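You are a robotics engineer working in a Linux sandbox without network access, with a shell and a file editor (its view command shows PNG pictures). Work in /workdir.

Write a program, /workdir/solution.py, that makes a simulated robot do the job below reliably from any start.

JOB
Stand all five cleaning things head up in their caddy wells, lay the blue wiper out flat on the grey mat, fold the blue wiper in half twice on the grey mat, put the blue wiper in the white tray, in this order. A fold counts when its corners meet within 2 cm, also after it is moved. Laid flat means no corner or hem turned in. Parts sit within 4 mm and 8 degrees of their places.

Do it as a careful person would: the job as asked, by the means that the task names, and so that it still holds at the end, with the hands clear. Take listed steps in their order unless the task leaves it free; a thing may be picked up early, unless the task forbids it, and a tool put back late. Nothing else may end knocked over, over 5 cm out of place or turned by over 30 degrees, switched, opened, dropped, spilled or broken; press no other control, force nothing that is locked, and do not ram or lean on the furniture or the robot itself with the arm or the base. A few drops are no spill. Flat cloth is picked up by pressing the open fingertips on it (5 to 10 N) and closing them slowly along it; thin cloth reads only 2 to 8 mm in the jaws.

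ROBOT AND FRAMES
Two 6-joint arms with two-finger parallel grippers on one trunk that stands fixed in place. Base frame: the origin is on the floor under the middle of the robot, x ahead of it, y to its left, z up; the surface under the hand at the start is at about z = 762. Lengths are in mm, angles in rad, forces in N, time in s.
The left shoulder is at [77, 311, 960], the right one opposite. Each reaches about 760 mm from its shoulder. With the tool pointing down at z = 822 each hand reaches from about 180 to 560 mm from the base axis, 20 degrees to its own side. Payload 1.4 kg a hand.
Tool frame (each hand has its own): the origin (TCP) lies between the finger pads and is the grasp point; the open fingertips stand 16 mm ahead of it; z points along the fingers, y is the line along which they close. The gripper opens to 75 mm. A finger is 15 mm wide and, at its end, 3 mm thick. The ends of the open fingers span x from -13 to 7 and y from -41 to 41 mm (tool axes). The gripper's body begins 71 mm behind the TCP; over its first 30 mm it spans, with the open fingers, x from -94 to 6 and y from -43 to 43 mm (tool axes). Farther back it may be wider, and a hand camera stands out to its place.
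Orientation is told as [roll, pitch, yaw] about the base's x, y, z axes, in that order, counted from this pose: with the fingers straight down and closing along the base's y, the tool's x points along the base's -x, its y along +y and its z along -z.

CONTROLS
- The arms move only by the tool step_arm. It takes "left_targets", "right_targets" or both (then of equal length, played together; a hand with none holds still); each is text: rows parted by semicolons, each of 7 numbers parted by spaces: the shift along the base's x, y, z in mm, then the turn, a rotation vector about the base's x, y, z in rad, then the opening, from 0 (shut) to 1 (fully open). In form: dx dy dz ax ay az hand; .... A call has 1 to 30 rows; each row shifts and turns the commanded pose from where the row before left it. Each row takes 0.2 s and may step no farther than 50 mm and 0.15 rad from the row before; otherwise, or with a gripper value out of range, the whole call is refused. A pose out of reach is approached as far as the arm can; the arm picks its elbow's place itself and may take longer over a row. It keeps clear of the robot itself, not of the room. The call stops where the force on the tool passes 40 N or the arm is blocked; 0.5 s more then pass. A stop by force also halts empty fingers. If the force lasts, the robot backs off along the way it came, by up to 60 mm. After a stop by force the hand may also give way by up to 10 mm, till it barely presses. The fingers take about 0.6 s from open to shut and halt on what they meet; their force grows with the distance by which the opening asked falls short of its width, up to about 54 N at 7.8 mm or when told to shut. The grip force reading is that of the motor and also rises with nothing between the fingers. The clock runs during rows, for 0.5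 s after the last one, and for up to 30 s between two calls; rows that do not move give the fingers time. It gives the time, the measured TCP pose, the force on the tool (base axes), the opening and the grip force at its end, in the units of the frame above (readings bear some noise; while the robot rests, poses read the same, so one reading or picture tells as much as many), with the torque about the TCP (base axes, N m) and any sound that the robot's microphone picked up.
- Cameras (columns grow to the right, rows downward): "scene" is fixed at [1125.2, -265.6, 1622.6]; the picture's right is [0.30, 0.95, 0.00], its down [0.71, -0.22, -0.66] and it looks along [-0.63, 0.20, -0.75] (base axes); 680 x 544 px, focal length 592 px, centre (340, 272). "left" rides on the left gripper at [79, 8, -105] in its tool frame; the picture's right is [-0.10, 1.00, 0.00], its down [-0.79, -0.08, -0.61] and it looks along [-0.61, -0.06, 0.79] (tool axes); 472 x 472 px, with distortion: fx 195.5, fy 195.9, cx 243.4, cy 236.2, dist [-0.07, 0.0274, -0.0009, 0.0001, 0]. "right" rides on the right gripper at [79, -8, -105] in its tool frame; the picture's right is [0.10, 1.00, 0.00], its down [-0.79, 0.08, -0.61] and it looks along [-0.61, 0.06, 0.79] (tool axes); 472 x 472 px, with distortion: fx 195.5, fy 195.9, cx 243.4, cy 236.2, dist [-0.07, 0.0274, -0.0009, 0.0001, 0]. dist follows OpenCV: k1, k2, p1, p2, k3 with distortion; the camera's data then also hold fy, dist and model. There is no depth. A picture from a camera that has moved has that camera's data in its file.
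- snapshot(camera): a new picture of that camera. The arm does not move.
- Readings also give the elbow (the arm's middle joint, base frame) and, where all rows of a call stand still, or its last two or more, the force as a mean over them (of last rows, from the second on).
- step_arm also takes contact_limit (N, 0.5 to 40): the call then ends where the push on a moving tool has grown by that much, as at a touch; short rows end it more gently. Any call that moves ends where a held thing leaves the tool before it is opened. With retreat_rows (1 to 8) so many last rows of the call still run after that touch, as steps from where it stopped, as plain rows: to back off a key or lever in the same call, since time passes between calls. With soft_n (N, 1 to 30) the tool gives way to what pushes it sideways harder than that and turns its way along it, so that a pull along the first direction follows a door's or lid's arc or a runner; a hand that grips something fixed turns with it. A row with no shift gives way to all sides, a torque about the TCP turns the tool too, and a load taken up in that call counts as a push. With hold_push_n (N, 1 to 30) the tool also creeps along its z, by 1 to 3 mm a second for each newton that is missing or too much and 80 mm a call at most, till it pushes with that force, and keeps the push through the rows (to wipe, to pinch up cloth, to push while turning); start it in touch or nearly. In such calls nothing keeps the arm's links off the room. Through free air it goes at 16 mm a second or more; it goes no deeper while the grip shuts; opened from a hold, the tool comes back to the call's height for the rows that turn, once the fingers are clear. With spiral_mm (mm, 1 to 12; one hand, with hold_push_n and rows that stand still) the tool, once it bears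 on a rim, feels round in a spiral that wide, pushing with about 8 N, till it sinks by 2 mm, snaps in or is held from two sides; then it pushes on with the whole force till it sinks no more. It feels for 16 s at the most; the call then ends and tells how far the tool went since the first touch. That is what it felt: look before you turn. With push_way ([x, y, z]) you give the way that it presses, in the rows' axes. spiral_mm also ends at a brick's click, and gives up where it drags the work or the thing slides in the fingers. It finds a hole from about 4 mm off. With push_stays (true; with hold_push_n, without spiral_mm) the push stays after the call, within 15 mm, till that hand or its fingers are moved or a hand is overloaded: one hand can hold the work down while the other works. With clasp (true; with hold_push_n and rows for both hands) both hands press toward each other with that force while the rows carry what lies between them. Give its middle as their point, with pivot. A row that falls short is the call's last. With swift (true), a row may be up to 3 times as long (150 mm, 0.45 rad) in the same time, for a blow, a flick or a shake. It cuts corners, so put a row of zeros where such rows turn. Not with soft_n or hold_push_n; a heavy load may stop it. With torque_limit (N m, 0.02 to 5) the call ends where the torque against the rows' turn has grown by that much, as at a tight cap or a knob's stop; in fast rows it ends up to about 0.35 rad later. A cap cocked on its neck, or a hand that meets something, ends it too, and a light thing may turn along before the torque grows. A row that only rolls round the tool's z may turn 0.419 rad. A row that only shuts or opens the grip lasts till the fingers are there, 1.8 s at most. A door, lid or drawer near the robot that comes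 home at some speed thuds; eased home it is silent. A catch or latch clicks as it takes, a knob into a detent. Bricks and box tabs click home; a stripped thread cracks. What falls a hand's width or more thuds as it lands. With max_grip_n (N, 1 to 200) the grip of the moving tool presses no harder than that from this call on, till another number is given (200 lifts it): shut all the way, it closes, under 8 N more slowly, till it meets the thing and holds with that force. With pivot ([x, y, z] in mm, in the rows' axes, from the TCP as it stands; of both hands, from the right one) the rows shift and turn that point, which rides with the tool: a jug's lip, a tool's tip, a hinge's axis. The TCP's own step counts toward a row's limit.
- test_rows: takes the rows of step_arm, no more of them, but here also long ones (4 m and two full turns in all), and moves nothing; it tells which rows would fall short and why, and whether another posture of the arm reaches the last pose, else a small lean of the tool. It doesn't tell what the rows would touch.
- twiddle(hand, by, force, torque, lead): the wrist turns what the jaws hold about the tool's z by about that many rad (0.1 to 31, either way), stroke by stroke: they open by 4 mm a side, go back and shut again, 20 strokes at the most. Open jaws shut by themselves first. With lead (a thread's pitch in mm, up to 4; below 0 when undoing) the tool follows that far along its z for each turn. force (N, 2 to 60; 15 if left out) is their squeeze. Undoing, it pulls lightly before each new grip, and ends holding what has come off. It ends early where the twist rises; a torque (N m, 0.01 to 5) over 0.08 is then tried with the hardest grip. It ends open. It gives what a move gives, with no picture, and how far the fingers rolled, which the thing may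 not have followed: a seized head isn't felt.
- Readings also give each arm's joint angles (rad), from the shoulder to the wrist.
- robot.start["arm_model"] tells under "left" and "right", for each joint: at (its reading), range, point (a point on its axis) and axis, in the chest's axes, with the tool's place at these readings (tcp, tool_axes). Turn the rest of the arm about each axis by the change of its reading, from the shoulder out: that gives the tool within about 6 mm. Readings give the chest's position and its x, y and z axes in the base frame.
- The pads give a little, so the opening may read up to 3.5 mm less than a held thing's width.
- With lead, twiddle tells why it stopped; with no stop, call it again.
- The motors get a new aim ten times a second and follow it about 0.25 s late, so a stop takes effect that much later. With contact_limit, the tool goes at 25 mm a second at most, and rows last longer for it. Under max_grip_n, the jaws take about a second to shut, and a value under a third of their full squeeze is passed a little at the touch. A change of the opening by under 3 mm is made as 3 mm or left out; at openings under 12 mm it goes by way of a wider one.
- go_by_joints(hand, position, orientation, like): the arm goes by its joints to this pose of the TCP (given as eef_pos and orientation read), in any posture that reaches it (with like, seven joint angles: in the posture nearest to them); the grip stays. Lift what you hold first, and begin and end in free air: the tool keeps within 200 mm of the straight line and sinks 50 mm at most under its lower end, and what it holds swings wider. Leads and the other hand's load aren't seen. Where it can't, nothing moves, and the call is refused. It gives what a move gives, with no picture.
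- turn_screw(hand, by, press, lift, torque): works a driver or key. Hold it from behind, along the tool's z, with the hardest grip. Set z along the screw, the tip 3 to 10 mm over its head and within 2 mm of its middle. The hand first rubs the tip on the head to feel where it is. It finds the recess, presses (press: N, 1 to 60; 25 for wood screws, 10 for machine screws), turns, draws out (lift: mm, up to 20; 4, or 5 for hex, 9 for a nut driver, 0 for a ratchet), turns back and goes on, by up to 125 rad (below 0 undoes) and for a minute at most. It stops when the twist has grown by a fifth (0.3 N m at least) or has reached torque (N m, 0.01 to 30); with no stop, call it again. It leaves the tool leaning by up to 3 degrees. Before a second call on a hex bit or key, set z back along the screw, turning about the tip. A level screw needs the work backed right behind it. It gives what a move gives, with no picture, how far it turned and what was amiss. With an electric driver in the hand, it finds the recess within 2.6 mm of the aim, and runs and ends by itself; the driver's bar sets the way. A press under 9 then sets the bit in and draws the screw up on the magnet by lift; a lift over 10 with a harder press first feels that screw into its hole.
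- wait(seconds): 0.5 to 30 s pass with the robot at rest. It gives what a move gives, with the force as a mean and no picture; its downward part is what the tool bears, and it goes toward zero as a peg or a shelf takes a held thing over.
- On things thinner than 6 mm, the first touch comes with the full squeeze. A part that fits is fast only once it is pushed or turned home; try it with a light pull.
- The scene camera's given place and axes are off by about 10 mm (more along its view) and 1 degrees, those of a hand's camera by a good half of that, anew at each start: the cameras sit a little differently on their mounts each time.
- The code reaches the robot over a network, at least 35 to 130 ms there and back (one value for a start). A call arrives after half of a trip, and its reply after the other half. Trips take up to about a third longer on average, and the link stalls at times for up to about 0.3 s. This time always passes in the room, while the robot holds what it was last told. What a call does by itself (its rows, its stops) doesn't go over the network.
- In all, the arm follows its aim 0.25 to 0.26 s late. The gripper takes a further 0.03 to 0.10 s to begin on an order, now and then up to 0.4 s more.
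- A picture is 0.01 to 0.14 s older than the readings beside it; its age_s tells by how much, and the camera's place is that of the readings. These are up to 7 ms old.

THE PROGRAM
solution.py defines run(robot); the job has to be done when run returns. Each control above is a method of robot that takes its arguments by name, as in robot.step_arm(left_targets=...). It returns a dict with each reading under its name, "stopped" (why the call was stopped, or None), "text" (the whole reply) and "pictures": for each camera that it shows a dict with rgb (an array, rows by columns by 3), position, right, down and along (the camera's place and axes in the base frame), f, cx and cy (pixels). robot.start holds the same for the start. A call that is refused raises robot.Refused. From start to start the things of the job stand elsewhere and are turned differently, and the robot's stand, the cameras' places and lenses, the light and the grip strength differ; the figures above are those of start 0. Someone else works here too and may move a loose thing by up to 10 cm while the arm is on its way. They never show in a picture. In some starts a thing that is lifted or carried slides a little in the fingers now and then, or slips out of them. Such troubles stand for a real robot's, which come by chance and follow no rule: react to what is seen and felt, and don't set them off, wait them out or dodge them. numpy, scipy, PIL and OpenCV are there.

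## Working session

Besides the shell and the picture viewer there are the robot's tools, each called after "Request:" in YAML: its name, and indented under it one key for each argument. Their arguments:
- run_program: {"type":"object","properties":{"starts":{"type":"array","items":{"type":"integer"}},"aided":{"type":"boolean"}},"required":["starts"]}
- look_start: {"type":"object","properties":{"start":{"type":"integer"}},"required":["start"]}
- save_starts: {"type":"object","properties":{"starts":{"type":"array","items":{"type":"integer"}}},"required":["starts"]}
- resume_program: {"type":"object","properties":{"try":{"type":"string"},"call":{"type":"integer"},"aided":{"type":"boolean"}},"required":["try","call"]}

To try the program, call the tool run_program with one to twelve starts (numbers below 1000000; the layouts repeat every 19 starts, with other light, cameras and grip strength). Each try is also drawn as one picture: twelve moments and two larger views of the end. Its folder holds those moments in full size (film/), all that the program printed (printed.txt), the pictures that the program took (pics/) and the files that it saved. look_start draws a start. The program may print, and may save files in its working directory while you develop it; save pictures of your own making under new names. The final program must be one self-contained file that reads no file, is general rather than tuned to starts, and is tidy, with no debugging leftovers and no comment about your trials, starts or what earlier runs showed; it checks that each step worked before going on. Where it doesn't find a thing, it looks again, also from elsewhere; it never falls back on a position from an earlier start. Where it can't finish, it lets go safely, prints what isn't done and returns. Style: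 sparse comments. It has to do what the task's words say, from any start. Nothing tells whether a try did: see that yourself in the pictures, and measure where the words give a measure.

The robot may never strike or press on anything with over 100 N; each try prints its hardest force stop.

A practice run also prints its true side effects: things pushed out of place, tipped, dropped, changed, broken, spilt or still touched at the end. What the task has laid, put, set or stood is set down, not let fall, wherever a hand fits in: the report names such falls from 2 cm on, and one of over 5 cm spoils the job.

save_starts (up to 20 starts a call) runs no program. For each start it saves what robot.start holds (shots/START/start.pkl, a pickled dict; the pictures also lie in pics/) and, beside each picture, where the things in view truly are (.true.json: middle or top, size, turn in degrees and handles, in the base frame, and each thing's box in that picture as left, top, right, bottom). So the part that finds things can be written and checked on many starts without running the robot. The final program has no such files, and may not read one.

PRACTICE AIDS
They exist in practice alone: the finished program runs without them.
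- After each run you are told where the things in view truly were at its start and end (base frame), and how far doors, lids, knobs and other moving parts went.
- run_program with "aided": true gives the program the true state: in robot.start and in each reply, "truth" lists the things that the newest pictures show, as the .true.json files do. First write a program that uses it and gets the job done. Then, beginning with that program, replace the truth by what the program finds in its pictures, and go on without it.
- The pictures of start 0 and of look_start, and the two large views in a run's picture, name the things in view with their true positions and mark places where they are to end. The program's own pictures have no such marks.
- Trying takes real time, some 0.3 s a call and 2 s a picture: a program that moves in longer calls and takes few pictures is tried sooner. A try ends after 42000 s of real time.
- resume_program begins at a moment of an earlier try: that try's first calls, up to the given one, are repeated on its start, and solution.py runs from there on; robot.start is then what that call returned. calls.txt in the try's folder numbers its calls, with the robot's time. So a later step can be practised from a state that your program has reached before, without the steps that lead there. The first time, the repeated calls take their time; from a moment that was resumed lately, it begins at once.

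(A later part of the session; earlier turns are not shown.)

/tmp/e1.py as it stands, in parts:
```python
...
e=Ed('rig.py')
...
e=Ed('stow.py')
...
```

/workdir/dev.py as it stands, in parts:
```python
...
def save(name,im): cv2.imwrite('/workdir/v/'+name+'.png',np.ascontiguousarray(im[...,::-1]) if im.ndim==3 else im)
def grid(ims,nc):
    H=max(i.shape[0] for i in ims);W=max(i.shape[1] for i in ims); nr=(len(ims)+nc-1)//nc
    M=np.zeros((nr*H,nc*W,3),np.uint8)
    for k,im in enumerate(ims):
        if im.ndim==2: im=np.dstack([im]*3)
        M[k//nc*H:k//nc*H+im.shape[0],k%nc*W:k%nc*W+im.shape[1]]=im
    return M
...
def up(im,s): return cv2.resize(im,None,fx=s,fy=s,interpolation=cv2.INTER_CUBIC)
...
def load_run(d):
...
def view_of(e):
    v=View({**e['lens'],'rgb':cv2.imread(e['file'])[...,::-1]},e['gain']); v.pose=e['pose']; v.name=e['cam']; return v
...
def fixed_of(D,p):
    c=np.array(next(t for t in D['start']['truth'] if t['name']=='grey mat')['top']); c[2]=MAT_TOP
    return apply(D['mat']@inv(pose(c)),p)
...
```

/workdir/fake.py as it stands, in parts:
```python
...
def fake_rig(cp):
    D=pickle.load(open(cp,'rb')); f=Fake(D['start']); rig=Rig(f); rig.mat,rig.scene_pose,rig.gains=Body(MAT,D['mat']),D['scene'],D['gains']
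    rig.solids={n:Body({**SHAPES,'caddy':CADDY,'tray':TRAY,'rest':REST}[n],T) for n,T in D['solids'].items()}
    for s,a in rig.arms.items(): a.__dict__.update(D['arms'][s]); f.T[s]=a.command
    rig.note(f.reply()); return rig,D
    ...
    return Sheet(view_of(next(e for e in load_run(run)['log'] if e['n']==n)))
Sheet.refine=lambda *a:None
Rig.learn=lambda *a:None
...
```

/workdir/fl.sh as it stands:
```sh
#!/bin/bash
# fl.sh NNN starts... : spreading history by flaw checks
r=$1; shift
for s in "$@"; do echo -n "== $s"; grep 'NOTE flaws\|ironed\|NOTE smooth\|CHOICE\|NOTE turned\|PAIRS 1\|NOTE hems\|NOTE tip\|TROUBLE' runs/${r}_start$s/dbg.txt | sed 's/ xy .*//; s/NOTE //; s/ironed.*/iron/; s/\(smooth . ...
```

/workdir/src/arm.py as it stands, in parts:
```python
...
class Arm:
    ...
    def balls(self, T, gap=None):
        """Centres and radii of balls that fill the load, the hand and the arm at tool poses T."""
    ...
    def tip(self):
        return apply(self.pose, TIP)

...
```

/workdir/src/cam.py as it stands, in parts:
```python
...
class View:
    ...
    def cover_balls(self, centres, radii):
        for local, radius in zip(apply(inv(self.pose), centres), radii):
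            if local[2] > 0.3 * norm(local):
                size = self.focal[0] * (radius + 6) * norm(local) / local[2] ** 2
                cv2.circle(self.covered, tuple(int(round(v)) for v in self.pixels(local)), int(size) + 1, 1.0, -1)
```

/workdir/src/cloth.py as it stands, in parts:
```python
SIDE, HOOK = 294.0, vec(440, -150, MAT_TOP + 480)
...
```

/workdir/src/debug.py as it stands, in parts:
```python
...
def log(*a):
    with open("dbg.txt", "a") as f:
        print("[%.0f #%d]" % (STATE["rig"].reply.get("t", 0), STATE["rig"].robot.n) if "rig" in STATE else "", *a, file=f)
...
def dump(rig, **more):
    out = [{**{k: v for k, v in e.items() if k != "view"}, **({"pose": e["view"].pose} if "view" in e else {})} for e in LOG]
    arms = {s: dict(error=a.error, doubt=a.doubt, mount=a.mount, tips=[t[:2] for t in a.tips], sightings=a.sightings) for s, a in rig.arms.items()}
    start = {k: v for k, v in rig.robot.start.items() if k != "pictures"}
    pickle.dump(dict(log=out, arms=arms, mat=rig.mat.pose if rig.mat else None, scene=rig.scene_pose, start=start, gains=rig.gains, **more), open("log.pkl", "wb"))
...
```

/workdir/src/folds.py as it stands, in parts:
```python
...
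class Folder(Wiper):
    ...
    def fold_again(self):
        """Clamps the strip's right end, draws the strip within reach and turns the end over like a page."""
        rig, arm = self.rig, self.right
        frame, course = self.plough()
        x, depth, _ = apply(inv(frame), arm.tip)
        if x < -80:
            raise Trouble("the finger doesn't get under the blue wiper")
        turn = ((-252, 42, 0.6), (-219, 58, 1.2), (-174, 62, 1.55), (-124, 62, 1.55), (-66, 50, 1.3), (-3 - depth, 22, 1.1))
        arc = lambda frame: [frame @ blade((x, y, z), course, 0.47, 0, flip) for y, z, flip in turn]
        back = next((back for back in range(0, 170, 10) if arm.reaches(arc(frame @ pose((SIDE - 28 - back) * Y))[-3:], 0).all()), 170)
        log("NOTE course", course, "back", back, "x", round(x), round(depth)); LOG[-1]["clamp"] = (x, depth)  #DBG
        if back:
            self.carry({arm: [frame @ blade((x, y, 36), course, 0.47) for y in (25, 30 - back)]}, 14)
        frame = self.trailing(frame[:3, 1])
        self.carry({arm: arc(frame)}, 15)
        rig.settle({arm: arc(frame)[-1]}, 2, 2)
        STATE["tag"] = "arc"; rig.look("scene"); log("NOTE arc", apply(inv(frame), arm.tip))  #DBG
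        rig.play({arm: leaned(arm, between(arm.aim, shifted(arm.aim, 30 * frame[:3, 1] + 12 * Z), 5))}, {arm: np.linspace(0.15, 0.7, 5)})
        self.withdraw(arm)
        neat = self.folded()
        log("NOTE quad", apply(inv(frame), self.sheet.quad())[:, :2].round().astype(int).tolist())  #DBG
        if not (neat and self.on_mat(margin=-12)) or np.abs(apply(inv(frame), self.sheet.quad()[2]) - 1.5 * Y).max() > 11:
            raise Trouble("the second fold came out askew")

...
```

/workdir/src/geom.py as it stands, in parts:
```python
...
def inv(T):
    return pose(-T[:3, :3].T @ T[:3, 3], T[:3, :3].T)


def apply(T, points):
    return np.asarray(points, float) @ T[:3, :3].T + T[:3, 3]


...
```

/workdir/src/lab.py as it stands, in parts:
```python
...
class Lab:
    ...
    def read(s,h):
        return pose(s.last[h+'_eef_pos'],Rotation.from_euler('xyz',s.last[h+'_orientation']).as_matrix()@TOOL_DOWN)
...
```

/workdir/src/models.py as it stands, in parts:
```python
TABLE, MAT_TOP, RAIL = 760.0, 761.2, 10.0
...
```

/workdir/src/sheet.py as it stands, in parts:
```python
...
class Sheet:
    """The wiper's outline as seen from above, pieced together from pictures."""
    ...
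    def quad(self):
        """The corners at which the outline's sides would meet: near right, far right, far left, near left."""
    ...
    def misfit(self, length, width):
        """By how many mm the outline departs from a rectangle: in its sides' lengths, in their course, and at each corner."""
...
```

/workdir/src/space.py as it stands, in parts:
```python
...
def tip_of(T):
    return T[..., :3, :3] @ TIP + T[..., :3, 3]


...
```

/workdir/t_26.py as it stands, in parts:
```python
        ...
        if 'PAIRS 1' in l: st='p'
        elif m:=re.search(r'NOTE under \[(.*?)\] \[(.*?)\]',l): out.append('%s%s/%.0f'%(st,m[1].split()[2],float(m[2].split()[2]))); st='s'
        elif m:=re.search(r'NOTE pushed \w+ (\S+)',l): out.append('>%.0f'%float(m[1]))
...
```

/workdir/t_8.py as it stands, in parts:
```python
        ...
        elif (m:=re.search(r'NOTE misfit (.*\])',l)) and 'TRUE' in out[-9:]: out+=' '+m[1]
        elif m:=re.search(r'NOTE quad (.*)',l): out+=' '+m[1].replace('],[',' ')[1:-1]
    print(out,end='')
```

```bash
cd /workdir && cat src/sheet.py; sed -n '/def outline_im/,/^def /p;/def covered_view/,/^def /p' dev.py | cut -c1-240; W=420 python3 cv.py 5 270 144_300:363-377/shut,gate,survey,packet 144_301:360-367/down,survey,packet 144_306:308,511 144_308:367-385/packet,under,shut 144_317:349-366/packet,under,shut
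```

```text
def crossing(first, second):
    """Where two level lines, each a point and a direction, meet."""
    (p, u), (q, v) = first, second
    sine = np.cross(u, v)[2]
    return p + u * np.cross(q - p, v)[2] / (sine if abs(sine) > 1e-3 else 1e-3)


def line_through(points):
    ux, uy, x, y = cv2.fitLine(np.float32(points[:, :2]), cv2.DIST_HUBER, 2.0, 0.01, 0.01).ravel()
    return vec(x, y, MAT_TOP), vec(ux, uy, 0)


Corner = namedtuple("Corner", "index point inward angle")


class Sheet:
    """The wiper's outline as seen from above, pieced together from pictures."""

    CELL = 2.0
    GRID = np.stack(np.meshgrid(np.arange(140, 900, CELL), np.arange(-720, 520, CELL), [MAT_TOP], indexing="ij"), -1)[:, :, 0]

    def __init__(self, view, solids=(), z=MAT_TOP):
        self.z = z
        self.blue, self.shown = view.evidence(self.GRID + (z + 1.5 - MAT_TOP) * Z, "wiper")
        self.clear(np.any([solid.gap(self.GRID + 5 * Z) < 5 for solid in solids], 0))

    def clear(self, cells):
        self.blue[cells], self.shown[cells] = 0, True
        self.trace()

    def refine(self, view, centre, radius=90):
        """Takes a part of the outline from a closer picture; what stands up is cut back by both pictures."""
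        near = np.linalg.norm((self.GRID - centre)[..., :2], axis=-1) < radius
        blue, shown = view.evidence(self.GRID[near] + (self.z + 1.5 - MAT_TOP) * Z, "wiper")
        if shown[self.blue[near] > 0.5].any() and blue[shown & (self.blue[near] > 0.5)].mean() < 0.4:
            raise Trouble("the blue wiper isn't where it was seen")
        most = ndimage.maximum_filter(np.where(self.shown, self.blue, 1), 9)[near]
        self.blue[near] = np.where(shown, np.minimum(blue, most), self.blue[near])
        self.shown[near] |= shown
        self.trace()

    def trace(self):
        mask = cv2.morphologyEx(np.uint8(self.blue > 0.55), cv2.MORPH_OPEN, np.ones((2, 2), np.uint8), anchor=(0, 0))
        mask = np.roll(mask, (1, 1), (0, 1))
        contour = max(cv2.findContours(mask, cv2.RETR_EXTERNAL, cv2.CHAIN_APPROX_NONE)[0], key=cv2.contourArea, default=None)
        if contour is None or cv2.contourArea(contour) * self.CELL ** 2 < 4000:
            raise Trouble("the blue wiper isn't in sight")
        ring = ndimage.gaussian_filter1d(self.GRID[contour[:, 0, 1], contour[:, 0, 0]], 1.0, axis=0, mode="wrap")
        twice = np.cross(ring, np.roll(ring, -1, 0))[:, 2].sum()
        ring = np.concatenate([ring, ring[:1]])[::1 if twice > 0 else -1]
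        run = np.r_[0, np.cumsum(np.linalg.norm(np.diff(ring, axis=0), axis=1))]
        self.ring = np.stack([np.interp(np.arange(0, run[-1], self.CELL), run, ring[:, k]) for k in range(3)], 1)
        self.area = abs(twice) / 2 + run[-1] * self.CELL / 2
        self.box = np.c_[cv2.boxPoints(cv2.minAreaRect(np.float32(self.ring[:, :2]))), np.full(4, MAT_TOP)]
        self.middle = self.box.mean(0)
        self.corners = self.find_corners()

    def stretch(self, first, last):
        return self.ring[np.arange(first, first + (last - first) % len(self.ring) + 1) % len(self.ring)]

    def find_corners(self):
        before, after = (unit(np.roll(self.ring, k, 0) - self.ring) for k in (12, -12))
        angles = np.arctan2(np.cross(after, before)[:, 2], (after * before).sum(1)) % (2 * np.pi)
        corners = []
        for k in np.flatnonzero((angles == ndimage.minimum_filter1d(angles, 21, mode="wrap")) & (angles < 2.5)):
            point = crossing(line_through(self.stretch(k - 14, k - 3)), line_through(self.stretch(k + 3, k + 14)))
            corners.append(Corner(k, point if norm(point - self.ring[k]) < 7 else self.ring[k], unit(before[k] + after[k]), angles[k]))
        return corners

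    def corner_near(self, point):
        return min(self.corners, key=lambda corner: norm(corner.point - point) + 15 * corner.angle)

    def edge_point(self, point, out):
        """The outermost place of the outline on a line through the point."""
        aside = np.abs(np.cross(self.ring - point, out)[:, 2])
        reach = ((self.ring - point) @ out)[aside < max(6, aside.min() + 1)]
        return point + out * np.median(reach[reach > reach.max() - 8])

    def quad(self):
        """The corners at which the outline's sides would meet: near right, far right, far left, near left."""
        corners = self.box[np.argsort([bearing(corner - self.middle) for corner in self.box])]
        for reach in (40, 20):
            lines = []
            for a, b in zip(corners, np.roll(corners, -1, 0)):
                along, across = (self.ring - a) @ (b - a) / norm(b - a) ** 2, np.cross(self.ring - a, unit(b - a))[:, 2]
                side = self.ring[(np.abs(along - 0.5) < 0.42) & (np.abs(across) < reach)]
                lines.append(line_through(side) if len(side) > 20 else (a, unit(b - a)))
            corners = np.array([crossing(lines[k - 1], lines[k]) for k in range(4)])
        return corners

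    def misfit(self, length, width):
        """By how many mm the outline departs from a rectangle: in its sides' lengths, in their course, and at each corner."""
        corners = self.quad()
        ends = np.roll(corners, -1, 0)
        sides = np.linalg.norm(ends - corners, axis=1)
        size = min(np.abs(sides - np.tile(pair, 2)).max() for pair in ((length, width), (width, length)))
        gaps = np.linalg.norm(self.ring[:, None] - corners, axis=2)
        strays = np.abs([np.cross(self.ring - a, unit(b - a))[:, 2] for a, b in zip(corners, ends)]).min(0)
        return float(size), float(strays[gaps.min(1) > 30].max()), gaps.min(0)
def outline_im(v,bodies,s=3,reach=2,box=None,others=()):
    im=up(np.clip(v.image,0,255).astype(np.uint8),s); allp=[]
    for b in bodies:
        p=b.shape.outline(apply(inv(b.pose),v.eye))[0]; w=apply(b.pose,p); w=w[~hidden(w,v.eye,[x for x in (*bodies,*others) if x.shape.length>3])]
        px=v.project(w); px=px[v.shows(px)]; allp.append(px); dots(im,px,(255,0,0),s)
        m=match_outline(v,b,reach,[x for x in (*bodies,*others) if x.shape.length>3])
        if m is not None: dots(im,m[1],(0,255,0),s)
    if box=='auto':
        a=np.concatenate(allp)
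        if len(a): lo=np.maximum(a.min(0)-12,0).astype(int); hi=(a.max(0)+12).astype(int); im=im[lo[1]*s:hi[1]*s,lo[0]*s:hi[0]*s]
    return im
def load_run(d):
def covered_view(D,e):
    v=view_of(e)
    if e['cam'] in SIDES:
        for c in (PALM,finger_corners(e['gaps'][e['cam']],-1),finger_corners(e['gaps'][e['cam']],1)): v.cover(apply(e['tools'][e['cam']],c))
    return v
def true_body(D,T,name):
```

View /workdir/v/a.png

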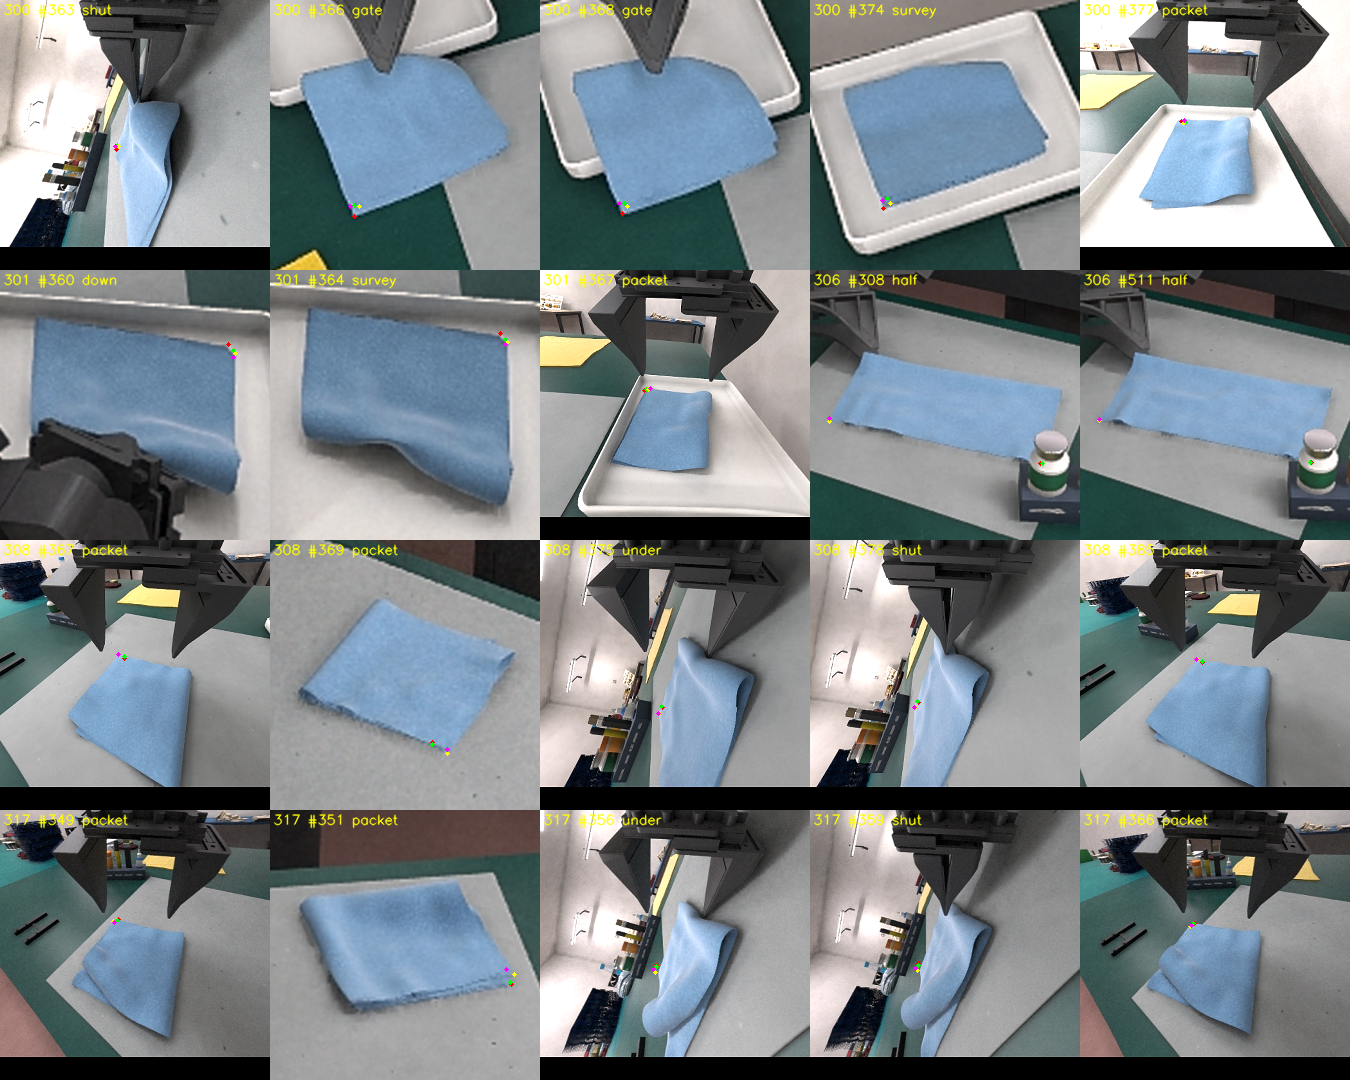

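```bash
cd /workdir && cat src/cam.py | sed -n 1,116p | cut -c1-200 | grep -n "def \|cover" ; cat > t_36.py <<'E'
exec(open('dev.py').read())
exec(open('fake.py').read().split("Sheet.refine=")[0].split("\n",1)[1])
ims=[]
for r,n in [a.split(':') for a in sys.argv[1:]]:
    d='runs/'+r.replace('_','_start'); D=load_run(d); e=next(e for e in D['log'] if e['n']==int(n))
    rig,_=fake_rig(sorted(glob.glob(d+'/cp_*stage1.pkl'))[0]); v=view_of(e)
    for s,a in rig.arms.items(): a.gap=e['gaps'][s]; v.cover_balls(*a.balls(e['tools'][s]))
    S=Sheet(v,[b for k,b in rig.solids.items() if k!='tray'],MAT_TOP+2); print(v.eye,S.misfit(SIDE,SIDE/2),S.quad()[:,:2].round().tolist())
    im=np.uint8(np.stack([~S.shown*120,S.blue*200,S.blue*255],-1)); i,j=((S.middle-S.GRID[0,0])[:2]/2).astype(int)
    ims.append(up(im[max(0,i-100):i+100,j-150:j+150],2)); ims.append(cv2.resize(np.uint8(np.clip(v.image,0,255)),(600,400)))
save('a',grid(ims,2))
E
python3 t_36.py 144_306:308; cat t_25.py | cut -c1-260
```

```text
19:def likeness(rgb, colour):
33:    def __init__(self, picture, gain=(1.06, 1.0, 1.0)):
43:        self.covered = np.zeros((self.height, self.width), np.float32)
47:    def eye(self):
50:    def distort(self, x, y):
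57:    def pixels(self, local):
62:    def project(self, points):
65:    def rays(self, pixels):
72:    def sample(self, pixels, image=None):
81:    def shows(self, pixels):
83:        return inside & (self.sample(pixels, self.covered) < 0.5)
85:    def unclipped(self):
91:    def map(self, colour):
96:    def evidence(self, points, colour):
102:    def cover(self, corners):
110:            cv2.fillConvexPoly(self.covered, hull, 1.0)
112:    def cover_balls(self, centres, radii):
116:                cv2.circle(self.covered, tuple(int(round(v)) for v in self.pixels(local)), int(size) + 1, 1.0, -1)
[1192.47  296.74 1456.63] (25.097715557637002, 29.591451671733083, array([24.16,  2.61,  0.22,  9.31])) [[376.0, -178.0], [520.0, -157.0], [495.0, 111.0], [340.0, 123.0]]
# left pair, visible corner and landed right pair in the trailing frame
exec(open('dev.py').read())
import re
for d in sorted(sum([glob.glob('runs/%s_*'%r) for r in sys.argv[1:]],[])):
    D=pickle.load(open(d+'/log.pkl','rb')); L=D['log']; txt=open(d+'/dbg.txt').read()
    own=lambda e:next((fixed_of(D,np.array(t['own_corners'])) for t in e['truth'] or [] if t['name']=='blue wiper'),None)
    for k,e in enumerate(L):
        if 'frame' in e and e['tag']=='drawn':
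            m=re.search(r'#(%d|%d|%d)\] NOTE trailing \[(.*?)\]'%(e['n'],e['n']+1,e['n']+2),txt); c=own(e)
            p=next((x for x in L[k:k+5] if x['tag']=='packet'),None)
            if not m or c is None or p is None or own(p) is None: continue
            F=inv(e['frame']); c=apply(F,c); o=np.argsort(-c[:,1]); c2=apply(F,own(p)); I=lambda a:np.round(a).astype(int).tolist()
            print(d[14:],e['n'],'vis',I(np.array(m[2].split(),float)[:2]),'L',I(c[o[:2],:2]),'L2',I(c2[o[:2],:2].mean(0)),'R',I(c2[o[2:],:2]),'max',round(np.linalg.norm(c2[:,None]-c2,axis=2).max()))
```

View /workdir/v/a.png

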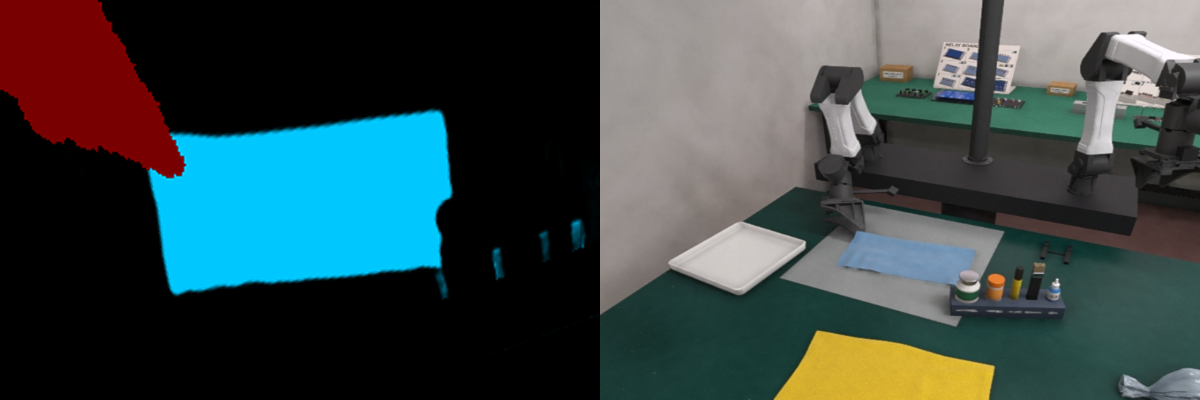

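```bash
cd /workdir && sed -n 81,116p src/cam.py; grep -n "def \|^class \|self\.[a-z_]* *[,=]" src/shape.py | cut -c1-170 | head -40; cat > t_37.py <<'E'
# fold-2 budget along the strip, and how the scoop went
exec(open('dev.py').read())
import re
rows=[]
for d in sorted(sum([glob.glob('runs/%s_*'%r) for r in sys.argv[1:]],[])):
    D=pickle.load(open(d+'/log.pkl','rb')); L=D['log']; txt=open(d+'/dbg.txt').read()
    own=lambda e:next((fixed_of(D,np.array(t['own_corners'])) for t in e['truth'] or [] if t['name']=='blue wiper'),None)
    top=lambda e:next((t['top_z'] for t in e['truth'] or [] if t['name']=='blue wiper'),None)
    for k,e in enumerate(L):
        if 'frame' in e and e['tag']=='drawn':
            a=next((x for x in L[k:k+4] if x['tag']=='arc'),None); p=next((x for x in L[k:k+5] if x['tag']=='packet'),None); s=next((x for x in L[k::-1] if 'clamp' in x),None)
            if a is None or p is None or own(p) is None or own(e) is None: continue
            F=inv(e['frame']); c=apply(F,own(e)); o=np.argsort(-c[:,1]); c2=apply(F,own(p)); ca=apply(F,own(a)) if own(a) is not None else c2*np.nan
            tip0=apply(F,tip_of(e['tools']['right'])); tip=apply(F,tip_of(a['tools']['right']))
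            rest=txt[txt.index('#%d]'%p['n']):]; rest=rest[:re.search('NOTE DONE|SETBACK|$',rest).end()+30]
            cl=re.search(r'NOTE clamp ([\d.]+)',rest); mf=re.findall(r'NOTE misfit (\d+)',rest); q=np.array(eval(re.search(r'NOTE quad (.*)',rest)[1])) if 'NOTE quad' in rest else None
            if q is None or abs(c2[o[2:],0].mean())>22: continue
            un=re.search(r'NOTE under \[(.*?)\]',rest)
            rows.append((d[14:],e['n'],c[o[:2],1].mean(),c2[o[:2],1].mean(),s['clamp'][1],tip0[1]-c[o[2:],1].mean(),tip[1]+3+s['clamp'][1],ca[o[2:],1].mean()-tip[1],c2[o[2:],1].mean()-ca[o[2:],1].mean(),
                c2[o[2:],1].mean()-c2[o[:2],1].mean(),q[3,1],q[0,1],q[1,1],top(p)-762,float(cl[1]) if cl else np.nan,int(mf[1]) if len(mf)>1 else -1))
print('start n | Ly Ly2 | depth truedepth tiperr overhang release | OFFSET nearleft | nose near far, top | gap misfit')
for r in sorted(rows,key=lambda r:r[9]): print('%s %4d | %3.0f %3.0f | %3.0f %3.0f %3.0f %3.0f %3.0f | %3.0f %3.0f | %4.0f %4.0f %2.0f | %.1f %2d'%r,'BAD'*(r[14]==0 or r[15]>16))
A=np.array([r[2:] for r in rows],float); print(np.nanmean(A,0),np.nanstd(A,0)); pickle.dump(rows,open('/tmp/rows.pkl','wb'))
E
python3 t_37.py 138 139 142 144
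```

```text
    def shows(self, pixels):
        inside = ((pixels > 3) & (pixels < (self.width - 4, self.height - 4))).all(-1)
        return inside & (self.sample(pixels, self.covered) < 0.5)

    def unclipped(self):
        """The picture with overexposed blue restored, going by how far red falls short of green."""
        red, green, blue = np.moveaxis(self.image, -1, 0)
        guess = green * np.minimum(((green + 6) / (red + 6)) ** 0.8, 1.3)
        return np.dstack([red, green, np.where(self.raw[..., 2] > 247, np.maximum(blue, guess), blue)])

    def map(self, colour):
        if colour not in self.maps:
            self.maps[colour] = likeness(self.unclipped() if colour == "wiper" else self.image, colour).astype(np.float32)
        return self.maps[colour]

    def evidence(self, points, colour):
        """How much the picture shows this colour at these places, and which of them it shows at all."""
        pixels = self.project(points)
        shown = self.shows(pixels)
        return self.sample(pixels, self.map(colour)) * shown, shown

    def cover(self, corners):
        """Marks what a convex solid with these corners hides."""
        local = apply(inv(self.pose), corners)
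        pairs = np.triu_indices(len(local), 1)
        local = np.concatenate([local[pairs[0]] * f + local[pairs[1]] * (1 - f) for f in np.linspace(0, 1, 5)])
        local = local[local[:, 2] > 0.3 * np.linalg.norm(local, axis=1)]
        if len(local) > 2:
            hull = cv2.convexHull(np.round(self.pixels(local)).astype(np.int32))
            cv2.fillConvexPoly(self.covered, hull, 1.0)

    def cover_balls(self, centres, radii):
        for local, radius in zip(apply(inv(self.pose), centres), radii):
            if local[2] > 0.3 * norm(local):
                size = self.focal[0] * (radius + 6) * norm(local) / local[2] ** 2
                cv2.circle(self.covered, tuple(int(round(v)) for v in self.pixels(local)), int(size) + 1, 1.0, -1)
1:class Shape:
4:    def __init__(self, sections, step=3.0, beside=None, hollow=None):
5:        self.sections, self.step, self.beside, self.hollow = sections, step, beside, hollow
6:        self.round = np.isscalar(sections[0][2])
7:        self.length = max(section[1] for section in sections)
8:        self.radius = max(norm(np.atleast_1d(half)) for section in sections for half in section[2:4])
9:        self.edges = []
14:    def ring(self, half, z):
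20:    def add_edge(self, a, b, faces, colour):
24:        self.table = None
26:    def add_solid(self, low, high, colour):
34:    def add_rim(self, ring, colour, hole=False):
39:    def gap(self, local):
52:    def outline(self, eye):
55:            self.table = [np.array(column) for column in zip(*self.edges)]
62:class Body:
65:    def __init__(self, shape, T=None, spread=None):
66:        self.shape, self.pose, self.spread = shape, T, spread
67:        self.found = self.share = self.support = 0.0
69:    def gap(self, points):
73:def spread_of(shift, turn):
77:def hidden(points, eye, solids):
87:def find_edges(view, pixels, normals, colours, reach, beside):
115:def match_outline(view, body, reach, solids):
136:def align(views, bodies, reaches=(8, 4, 2, 2), others=()):
start n | Ly Ly2 | depth truedepth tiperr overhang release | OFFSET nearleft | nose near far, top | gap misfit
316  818 |  -4  -5 |  24  11  -2  -1  -1 | -25  -3 | -144 -155 21 | nan -1 
183  786 |  -4  -0 |  19  15 -15   2  11 | -23   3 | -146 -153 25 | nan -1 
314  481 |  -3  -1 |  28  26  -1  -1  24 |  -9  -2 | -147 -146 14 | 3.2 10 
181  917 |  -3  -2 |  28  19  -3  -7  32 |  -6   0 | -147 -144 25 | 2.6  8 
182  392 |  -3   4 |  24  19  -1 -17  43 |  -5   9 | -142 -141 19 | nan -1 
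190  641 |  -5  -2 |  27  25  -1 -11  35 |  -5  -4 | -132 -151 37 | nan -1 
315  679 |  -2  -0 |  24  22  -3   4  21 |  -5  10 | -143 -145 13 | 2.4  6 
301  626 |  -0   1 |  29  23   0  -9  37 |  -4   0 | -144 -145 13 | 3.6  8 
316  333 |  -5  -4 |  27  14   0  -1  23 |  -4  -3 | -146 -145 18 | 3.1 13 
301  332 |  -2  -0 |  28  25  -2  -5  33 |  -4  -2 | -144 -146 12 | 4.2 42 BAD
314  733 |  -4  -2 |  26  26  -4   3  24 |  -4   0 | -145 -148 15 | 3.0  9 
188  356 |  -1  -0 |  27  24  -1 -10  38 |  -4   0 | -143 -147 14 | 2.8  6 
316  495 |  -2  -4 |  25  24  -3   8  16 |  -3   4 | -142 -149 16 | 3.1  5 
186  330 |   1   0 |  27  21  -0  -8  35 |  -3   2 | -146 -144 20 | 2.9  7 
189  611 |  -3  -1 |  28  23  -1  -1  30 |  -2   1 | -140 -139 25 | 4.4 17 BAD
302  634 |  -2  -1 |  24  20   1 -15  38 |  -2   8 | -141 -148 13 | 2.7  4 
172  364 |   1   1 |  25  25   0  -1  29 |  -1   5 | -143 -142 20 | 2.4  5 
189  393 |  -0   1 |  27  21  -2  -3  34 |  -1  -3 | -141 -147 13 | 3.6 21 BAD
175  793 |  -0  -2 |  26  18   0  -5  31 |  -1  12 | -142 -140 18 | nan -1 
191  432 |   0   1 |  27  27  -1  -5  36 |  -1   0 | -144 -147 12 | 3.1  5 
187  820 |  -2   0 |  25  21   2 -20  45 |  -0   3 | -143 -144 13 | 2.8  3 
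184  646 |  -2   0 |  25  23   1   1  26 |  -0   2 | -146 -144 17 | 3.1  7 
314  321 |  -3  -2 |  27  26  -2   9  21 |  -0   2 | -144 -149 14 | 2.4  5 
176  421 |  -1   0 |  24  24   0 -19  45 |   0   5 | -143 -145 14 | 3.0 10 
173  378 |  -3  -1 |  27  18  -1   2  27 |   0  -4 | -145 -144 24 | nan -1 
302  306 |  -2  -0 |  25  25  -2  -8  38 |   0   1 | -145 -142 20 | 2.9  4 
176  695 |  -2  -0 |  23  20  -0 -13  39 |   0  -1 | -144 -145 12 | 3.0  7 
194  390 |  -2  -3 |  27  25  -0 -12  40 |   1   9 | -142 -148 15 | 2.9  8 
198  471 |  -0  -2 |  26  25  -0  -3  32 |   1   2 | -147 -146 18 | 2.5  5 
318  980 |  -7  -8 |  28  20  -1   0  26 |   1   1 | -146 -151 15 | 2.7  6 
316  660 |  -9  -5 |  21  29  -1 -12  34 |   2  15 | -124 -154 36 | nan -1 
167  722 |  -2  -3 |  26  29  -3  -6  37 |   2   8 | -142 -147 14 | 2.9  7 
179  596 |  -1  -1 |  24  24  -0  -9  37 |   2   7 | -141 -144 17 | 2.7  3 
165  364 |  -3  -1 |  24  17  -2  -4  34 |   2   7 | -144 -148 37 | 0.0 -1 BAD
166  662 |  -1  -4 |  27  25   1 -18  46 |   3   9 | -141 -146 16 | 2.7  4 
182  673 |  -3  -4 |  26  23   1 -14  41 |   3   4 | -145 -145 30 | 2.9  7 
305  516 |  -5  -4 |  26  21  -1   3  27 |   3   2 | -145 -151 30 | 2.5  5 
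317  337 |   1   1 |  25  23  -0  -5  38 |   3   6 | -140 -143 35 | 0.0 -1 BAD
318  367 |  -1  -4 |  25  22  -2 -15  44 |   3  18 | -135 -137 21 | 2.9  6 
171  398 |   0   2 |  25  25  -1  -4  39 |   3  15 | -134 -137 20 | 2.2  6 
166  500 |  -3  -4 |  25  23  -0 -15  43 |   4   7 | -144 -146 16 | 3.0 -1 
317  744 |  -2  -1 |  27  24  -1   3  31 |   4   4 | -144 -147 15 | 2.7  7 
166  342 |  -1  -4 |  26  24   1 -22  50 |   4   9 | -138 -142 15 | 2.7  7 
197  312 |  -4  -4 |  26  27  -1  -4  33 |   4   2 | -144 -147 13 | 2.9  8 
167  328 |   2   2 |  27  22  -0  -7  43 |   4  16 | -134 -136 22 | 2.6  6 
305  358 |  -3  -3 |  27  22  -0 -18  50 |   4   0 | -146 -144 28 | 2.5  5 
174  844 |  -4  -6 |  25  27  -3   5  25 |   4   0 | -147 -146 16 | 2.9 11 
302  472 |  -3  -1 |  25  25   2 -16  45 |   5   9 | -140 -142 14 | 3.1  3 
199  314 |  -4  -4 |  27  29   1  -6  36 |   5   6 | -141 -145 14 | 3.1  5 
187  369 |  -2   1 |  29  26   0  -9  47 |   5  13 | -134 -138 15 | 2.2  6 
172  614 |  -3  -3 |  24  25  -1  10  20 |   5  -2 | -145 -145 19 | 2.6  7 
175  583 |  -4  -5 |  25  24  -1  -9  38 |   6   4 | -141 -144 18 | 2.9  2 
170  393 |   1   2 |  28  30  -0 -14  52 |   6   5 | -142 -141 14 | 2.7  4 
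175  384 |  -3  -5 |  26  25  -2  -6  38 |   6  12 | -139 -145 16 | 7.6  6 
167  543 |  -3  -4 |  26  25   1  -4  33 |   6   9 | -138 -142 18 | 2.9  4 
300  682 |  -5  -6 |  25  26   1 -16  44 |   6   5 | -141 -147 15 | 2.7  3 
168  642 |  -1   2 |  26  24   1 -10  46 |   6  14 | -133 -138 16 | 2.1  4 
184  454 |  -7  -5 |  26  23  -4  -1  36 |   6  12 | -147 -145 27 | 2.9  8 
179  375 |  -3  -5 |  26  27  -0 -12  42 |   6  11 | -137 -144 17 | 2.7  6 
180  349 |  -2  -1 |  25  26  -1   9  27 |   6  16 | -133 -138 21 | nan -1 
306  704 |  -9  -4 |  27  23   1 -20  52 |   7   7 | -140 -140 20 | 2.5  9 
300  340 |  -1  -1 |  27  23  -1  -8  45 |   7  12 | -135 -136 22 | 3.0 26 BAD
317  528 |   2   4 |  27  21   6  -1  35 |   7  -2 | -142 -140 25 | 2.1 22 BAD
195  388 |  -0  -2 |  25  28   0  -9  42 |   7  13 | -133 -137 16 | 2.7  7 
315  426 |  -4  -3 |  26  25   1  -5  37 |   7   9 | -141 -142 19 | 3.0  5 
196  871 |  -6  -8 |  23  24  -1 -14  41 |   8   1 | -145 -145 18 | 2.7  3 
168  861 |  -2  -0 |  29  27   0 -10  50 |   8  12 | -138 -141 18 | 2.9  8 
174  328 |  -3  -7 |  26  29  -1  -7  40 |   9   0 | -147 -145 15 | 2.6  7 
187  535 |  -2   1 |  32  31  -1 -11  56 |   9  14 | -135 -136 18 | 2.5  3 
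164  359 |  -2   5 |  24  22   2 -10  49 |   9  22 | -124 -129 20 | nan -1 
169  308 |  -4  -1 |  25  27   0 -11  48 |   9  18 | -131 -137 16 | 6.1  7 
185  472 |  -5  -6 |  26  25   4 -12  41 |  10  11 | -137 -141 16 | 2.4  2 
308  893 |  -5  -6 |  22  24   0   7  22 |  10   4 | -140 -143 17 | 3.1  5 
185  728 |  -6  -6 |  25  27   4 -25  53 |  10  13 | -137 -140 18 | 3.7  6 
177  418 |  -4  -7 |  29  27  -1   6  30 |  10  -3 | -148 -143 16 | 2.7  3 
186  597 |  -3  -4 |  26  22   1  -1  35 |  10  10 | -136 -137 20 | 2.9  6 
164  750 |  -6  -7 |  25  22   1   8  23 |  10   5 | -143 -144 18 | 3.0  8 
180  560 |  -5  -6 |  23  28   0  15  15 |  11   8 | -139 -145 16 | 3.0  3 
196  716 |  -5  -0 |  25  23  -1 -13  54 |  11  18 | -128 -133 18 | nan -1 
164  561 |  -4  -3 |  24  25  -0   5  31 |  12   9 | -137 -137 21 | 2.2  8 
193  336 |  -3  -5 |  26  25  -1 -12  50 |  12  19 | -134 -136 16 | 1.8  6 
185  311 |  -1  -3 |  26  27   1  -3  42 |  13  23 | -133 -137 17 | 1.7  3 
196  509 | -12 -15 |  27  20  -0  -7  37 |  15   5 | -147 -140 16 | 2.7 10 
192  854 | -29 -20 |  25  18  -1  10  15 |  15  10 | -136 -139 28 | 3.0 23 BAD
177  943 |  -3  -3 |  28  30   0  -2  46 |  16   9 | -140 -135 18 | 2.9  5 
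308  355 |  -1  -3 |  23  29   1 -10  48 |  16  25 | -134 -137 17 | 0.0 -1 BAD
177  748 |  -8  -9 |  28  24  -2 -14  57 |  20  12 | -136 -137 19 | nan -1 
[  -3.17   -2.63   25.81   23.84   -0.51   -6.1    36.3     3.5     6.71 -140.48 -143.06   18.71    2.81    6.1 ] [ 3.72  3.63  1.88  3.52  2.17  8.26 10.83  7.05  6.67  5.23  4.81  5.58  0.97  6.48]
```

```bash
cd /workdir; sed -n 50,86p src/shape.py; ./fl.sh 144 303 | cut -c1-1500; python3 t_4.py 144 | cut -c1-400 | head -30
```

```text
        return np.maximum(np.min(gaps, 0), -self.hollow.gap(local) if self.hollow else -np.inf)

    def outline(self, eye):
        """Points of the outline seen from eye, with tangent, outward direction, weight and colour."""
        if self.table is None:
            self.table = [np.array(column) for column in zip(*self.edges)]
        point, tangent, first, second, out, weight, colour = self.table
        toward = unit(eye - point)
        keep = ((first * toward).sum(1) > 0) != ((second * toward).sum(1) > 0)
        return point[keep], tangent[keep], unit(out[keep]), weight[keep], colour[keep]


class Body:
    """A shape at a pose, with the covariance of that pose (None where it is taken as known)."""

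    def __init__(self, shape, T=None, spread=None):
        self.shape, self.pose, self.spread = shape, T, spread
        self.found = self.share = self.support = 0.0

    def gap(self, points):
        return self.shape.gap(apply(inv(self.pose), points))


def spread_of(shift, turn):
    return np.diag(np.r_[np.broadcast_to(shift, 3), np.radians(np.broadcast_to(turn, 3))] ** 2)


def hidden(points, eye, solids):
    out = np.zeros(len(points), bool)
    if len(points) and solids:
        runs = np.r_[np.arange(2, 30, 3.0), np.arange(30, 220, 6.0)]
        along = points[:, None] + unit(eye - points)[:, None] * runs[:, None]
        for solid in solids:
            out |= solid.gap(along).min(1) < -0.3
    return out


== 303 | HANG#260 | L286 | !there is no room to lay the blue wiper down | HANG#300 | L291 | hems [3.9, 5.0, 5.6] | HANG#344 | L252 | !the blue wiper hangs folded | HANG#373 | L291 | HANG#414 | L220 | !the blue wiper hangs folded | HANG#444 | L245 | !the blue wiper hangs folded | HANG#472 | L315 | hems [2.7, 3.3, 3.5] | HANG#515 | L295 | hems [2.7, 7.7, 7.8] | HANG#555 | L289 | hems [3.1, 6.7, 7.4] | HANG#598 | L303 | L307 | L291 | hems [2.7, 4.1] | HANG#675 | L316 | L327 | hems [3.2, 4.3, 7.2] | HANG#735 | L319 | hems [2.8, 7.1, 7.2] | HANG#777 | L325 | hems [4.8, 4.8, 7.1] | HANG#820 | L311 | hems [2.8, 5.9] | HANG#863 | L308 | !LATE
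300 #197 m7 g1.9 L317/19 c36/2.3 sp315 >.56 | #384 m101 g1.5 L278/15 c36/7.2 sp226 ! >.44 | #424 m1 g2.3 L260/32 c35/2.7 sp242 >.41 | #467 m54 g1.5 L208/9 ! >.26 | #496 m2 g1.9 L310/23 c70/1.5 sp304 >.48 | #539 m4 g9.1 L305/18 c91/2.3 sp299 >.57
301 #189 m35 g2.0 L288/20 c46/1.7 sp281 >.59 | #374 m92 g1.5 L285/13 c23/1.8 sp260 >.43 | #416 m5 g2.5 L313/10 c12/2.7 sp270 >.39 | #456 m46 g1.8 L344/14 c75/1.7 sp328 >.57
302 #189 m8 g2.0 L309/17 c45/7.8 sp262 >.7 | #346 m2 g1.9 L333/7 c42/1.9 sp341 >.6 | #512 m4 g1.9 L341/7 c69/1.5 sp322 >.6
303 #260 m30 g2.6 L286/15 c17/1.9 sp243 ! >.41 | #300 m34 g2.2 L291/25 c59/2.2 sp252 >.5 | #344 m58 g2.2 L252/11 ! >.29 | #373 m45 g1.6 L291/20 c64/1.9 sp258 >.35 | #414 m3 g2.2 L220/98 ! >.23 | #444 m23 g2.6 L245/11 ! >.35 | #472 m1 g1.6 L315/14 c40/1.9 sp293 >.6 | #515 m11 g1.9 L295/21 c62/1.9 sp256 >.54 | #555 m7 g1.9 L289/24 c90/1.6 sp267 >.54 | #598 m2 g2.2 L303/13 c78/0.0 L307/16 c63/0.0 L29
305 #218 m3 g7.3 L305/15 c76/2.0 sp272 >.54 | #396 m2 g1.7 L345/10 c47/1.7 sp325 >.65
306 #189 m8 g2.0 L311/9 c57/1.8 sp309 >.64 | #338 m142 g2.2 L242/15 ! >.3 | #368 m3 g0.0 g0.0 g2.0 L353/29 c95/1.8 sp348 >.62 | #542 m16 g2.0 L316/13 c12/1.8 sp277 >.71 | #747 m8 g3.8 L275/12 c66/2.5 sp250 >.34 | #790 m5 g8.2 L347/8 c87/2.0 sp329 >.6
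308 #229 m32 g1.9 L309/12 c38/1.6 sp289 >.6 | #400 m1 g2.8 L271/44 c70/0.0 L275/26 c54/1.9 sp248 >.45 | #463 m117 g2.2 L253/10 ! >.27 | #494 m40 g2.2 L295/14 c32/2.2 sp284 >.37 | #537 m4 g2.2 L246/62 ! >.26 | #565 m11 g8.7 L317/13 c26/1.9 sp289 >.37 | #607 m1 g2.2 L269/46 c41/1.9 sp270 >.43 | #650 m3 g1.6 L285/50 c19/1.2 sp368 >.5 | #731 m71 g2.2 L309/23 c74/0.0 L313/20 c73/0.0 L315/10 c55/1.9 sp3
314 #197 m29 g1.6 L306/18 c48/1.9 sp292 >.61 | #361 m1 g2.4 L273/20 c100/1.9 sp244 >.42 | #519 m5 g0.0 g1.9 L260/30 c119/1.9 sp244 >.36 | #571 m5 g3.0 L285/18 c72/1.9 sp247 >.5 | #613 m3 g2.4 L309/16 c25/1.6 sp291 >.62
315 #238 m30 g1.9 L295/10 c22/3.8 sp224 ! >.4 | #277 m104 g2.7 L244/14 ! >.24 | #306 m81 g1.6 L361/9 c72/1.6 sp357 >.74 | #465 m2 g1.6 L290/25 c52/1.9 sp253 >.42 | #506 m28 g1.6 L225/9 ! >.24 | #535 m3 g1.9 L313/13 c18/1.9 sp314 >.64
316 #189 m2 g2.0 L287/11 c63/0.0 L289/28 c66/1.9 sp284 >.63 | #371 m3 g2.0 L338/9 c54/6.5 sp335 >.58 | #534 m4 g1.9 L326/9 c49/1.9 sp329 >.46 | #673 m2 g1.9 L322/10 c58/1.9 sp336 >.66
317 #189 m17 g1.8 L324/14 c42/1.5 sp318 >.7 | #380 m4 g1.8 L340/25 c75/1.8 sp338 >.75 | #571 m105 g2.1 L192/7 ! >.25 | #600 m4 g2.1 L301/10 c79/1.8 sp291 >.56
318 #206 m9 g2.2 L297/11 c50/2.0 sp304 >.6 | #405 m2 g1.8 L309/9 c56/2.0 sp311 >.58
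```

```bash
cd /workdir && W=420 python3 cv.py 5 270 144_303:255-902/survey
```

```text
(no output)
```

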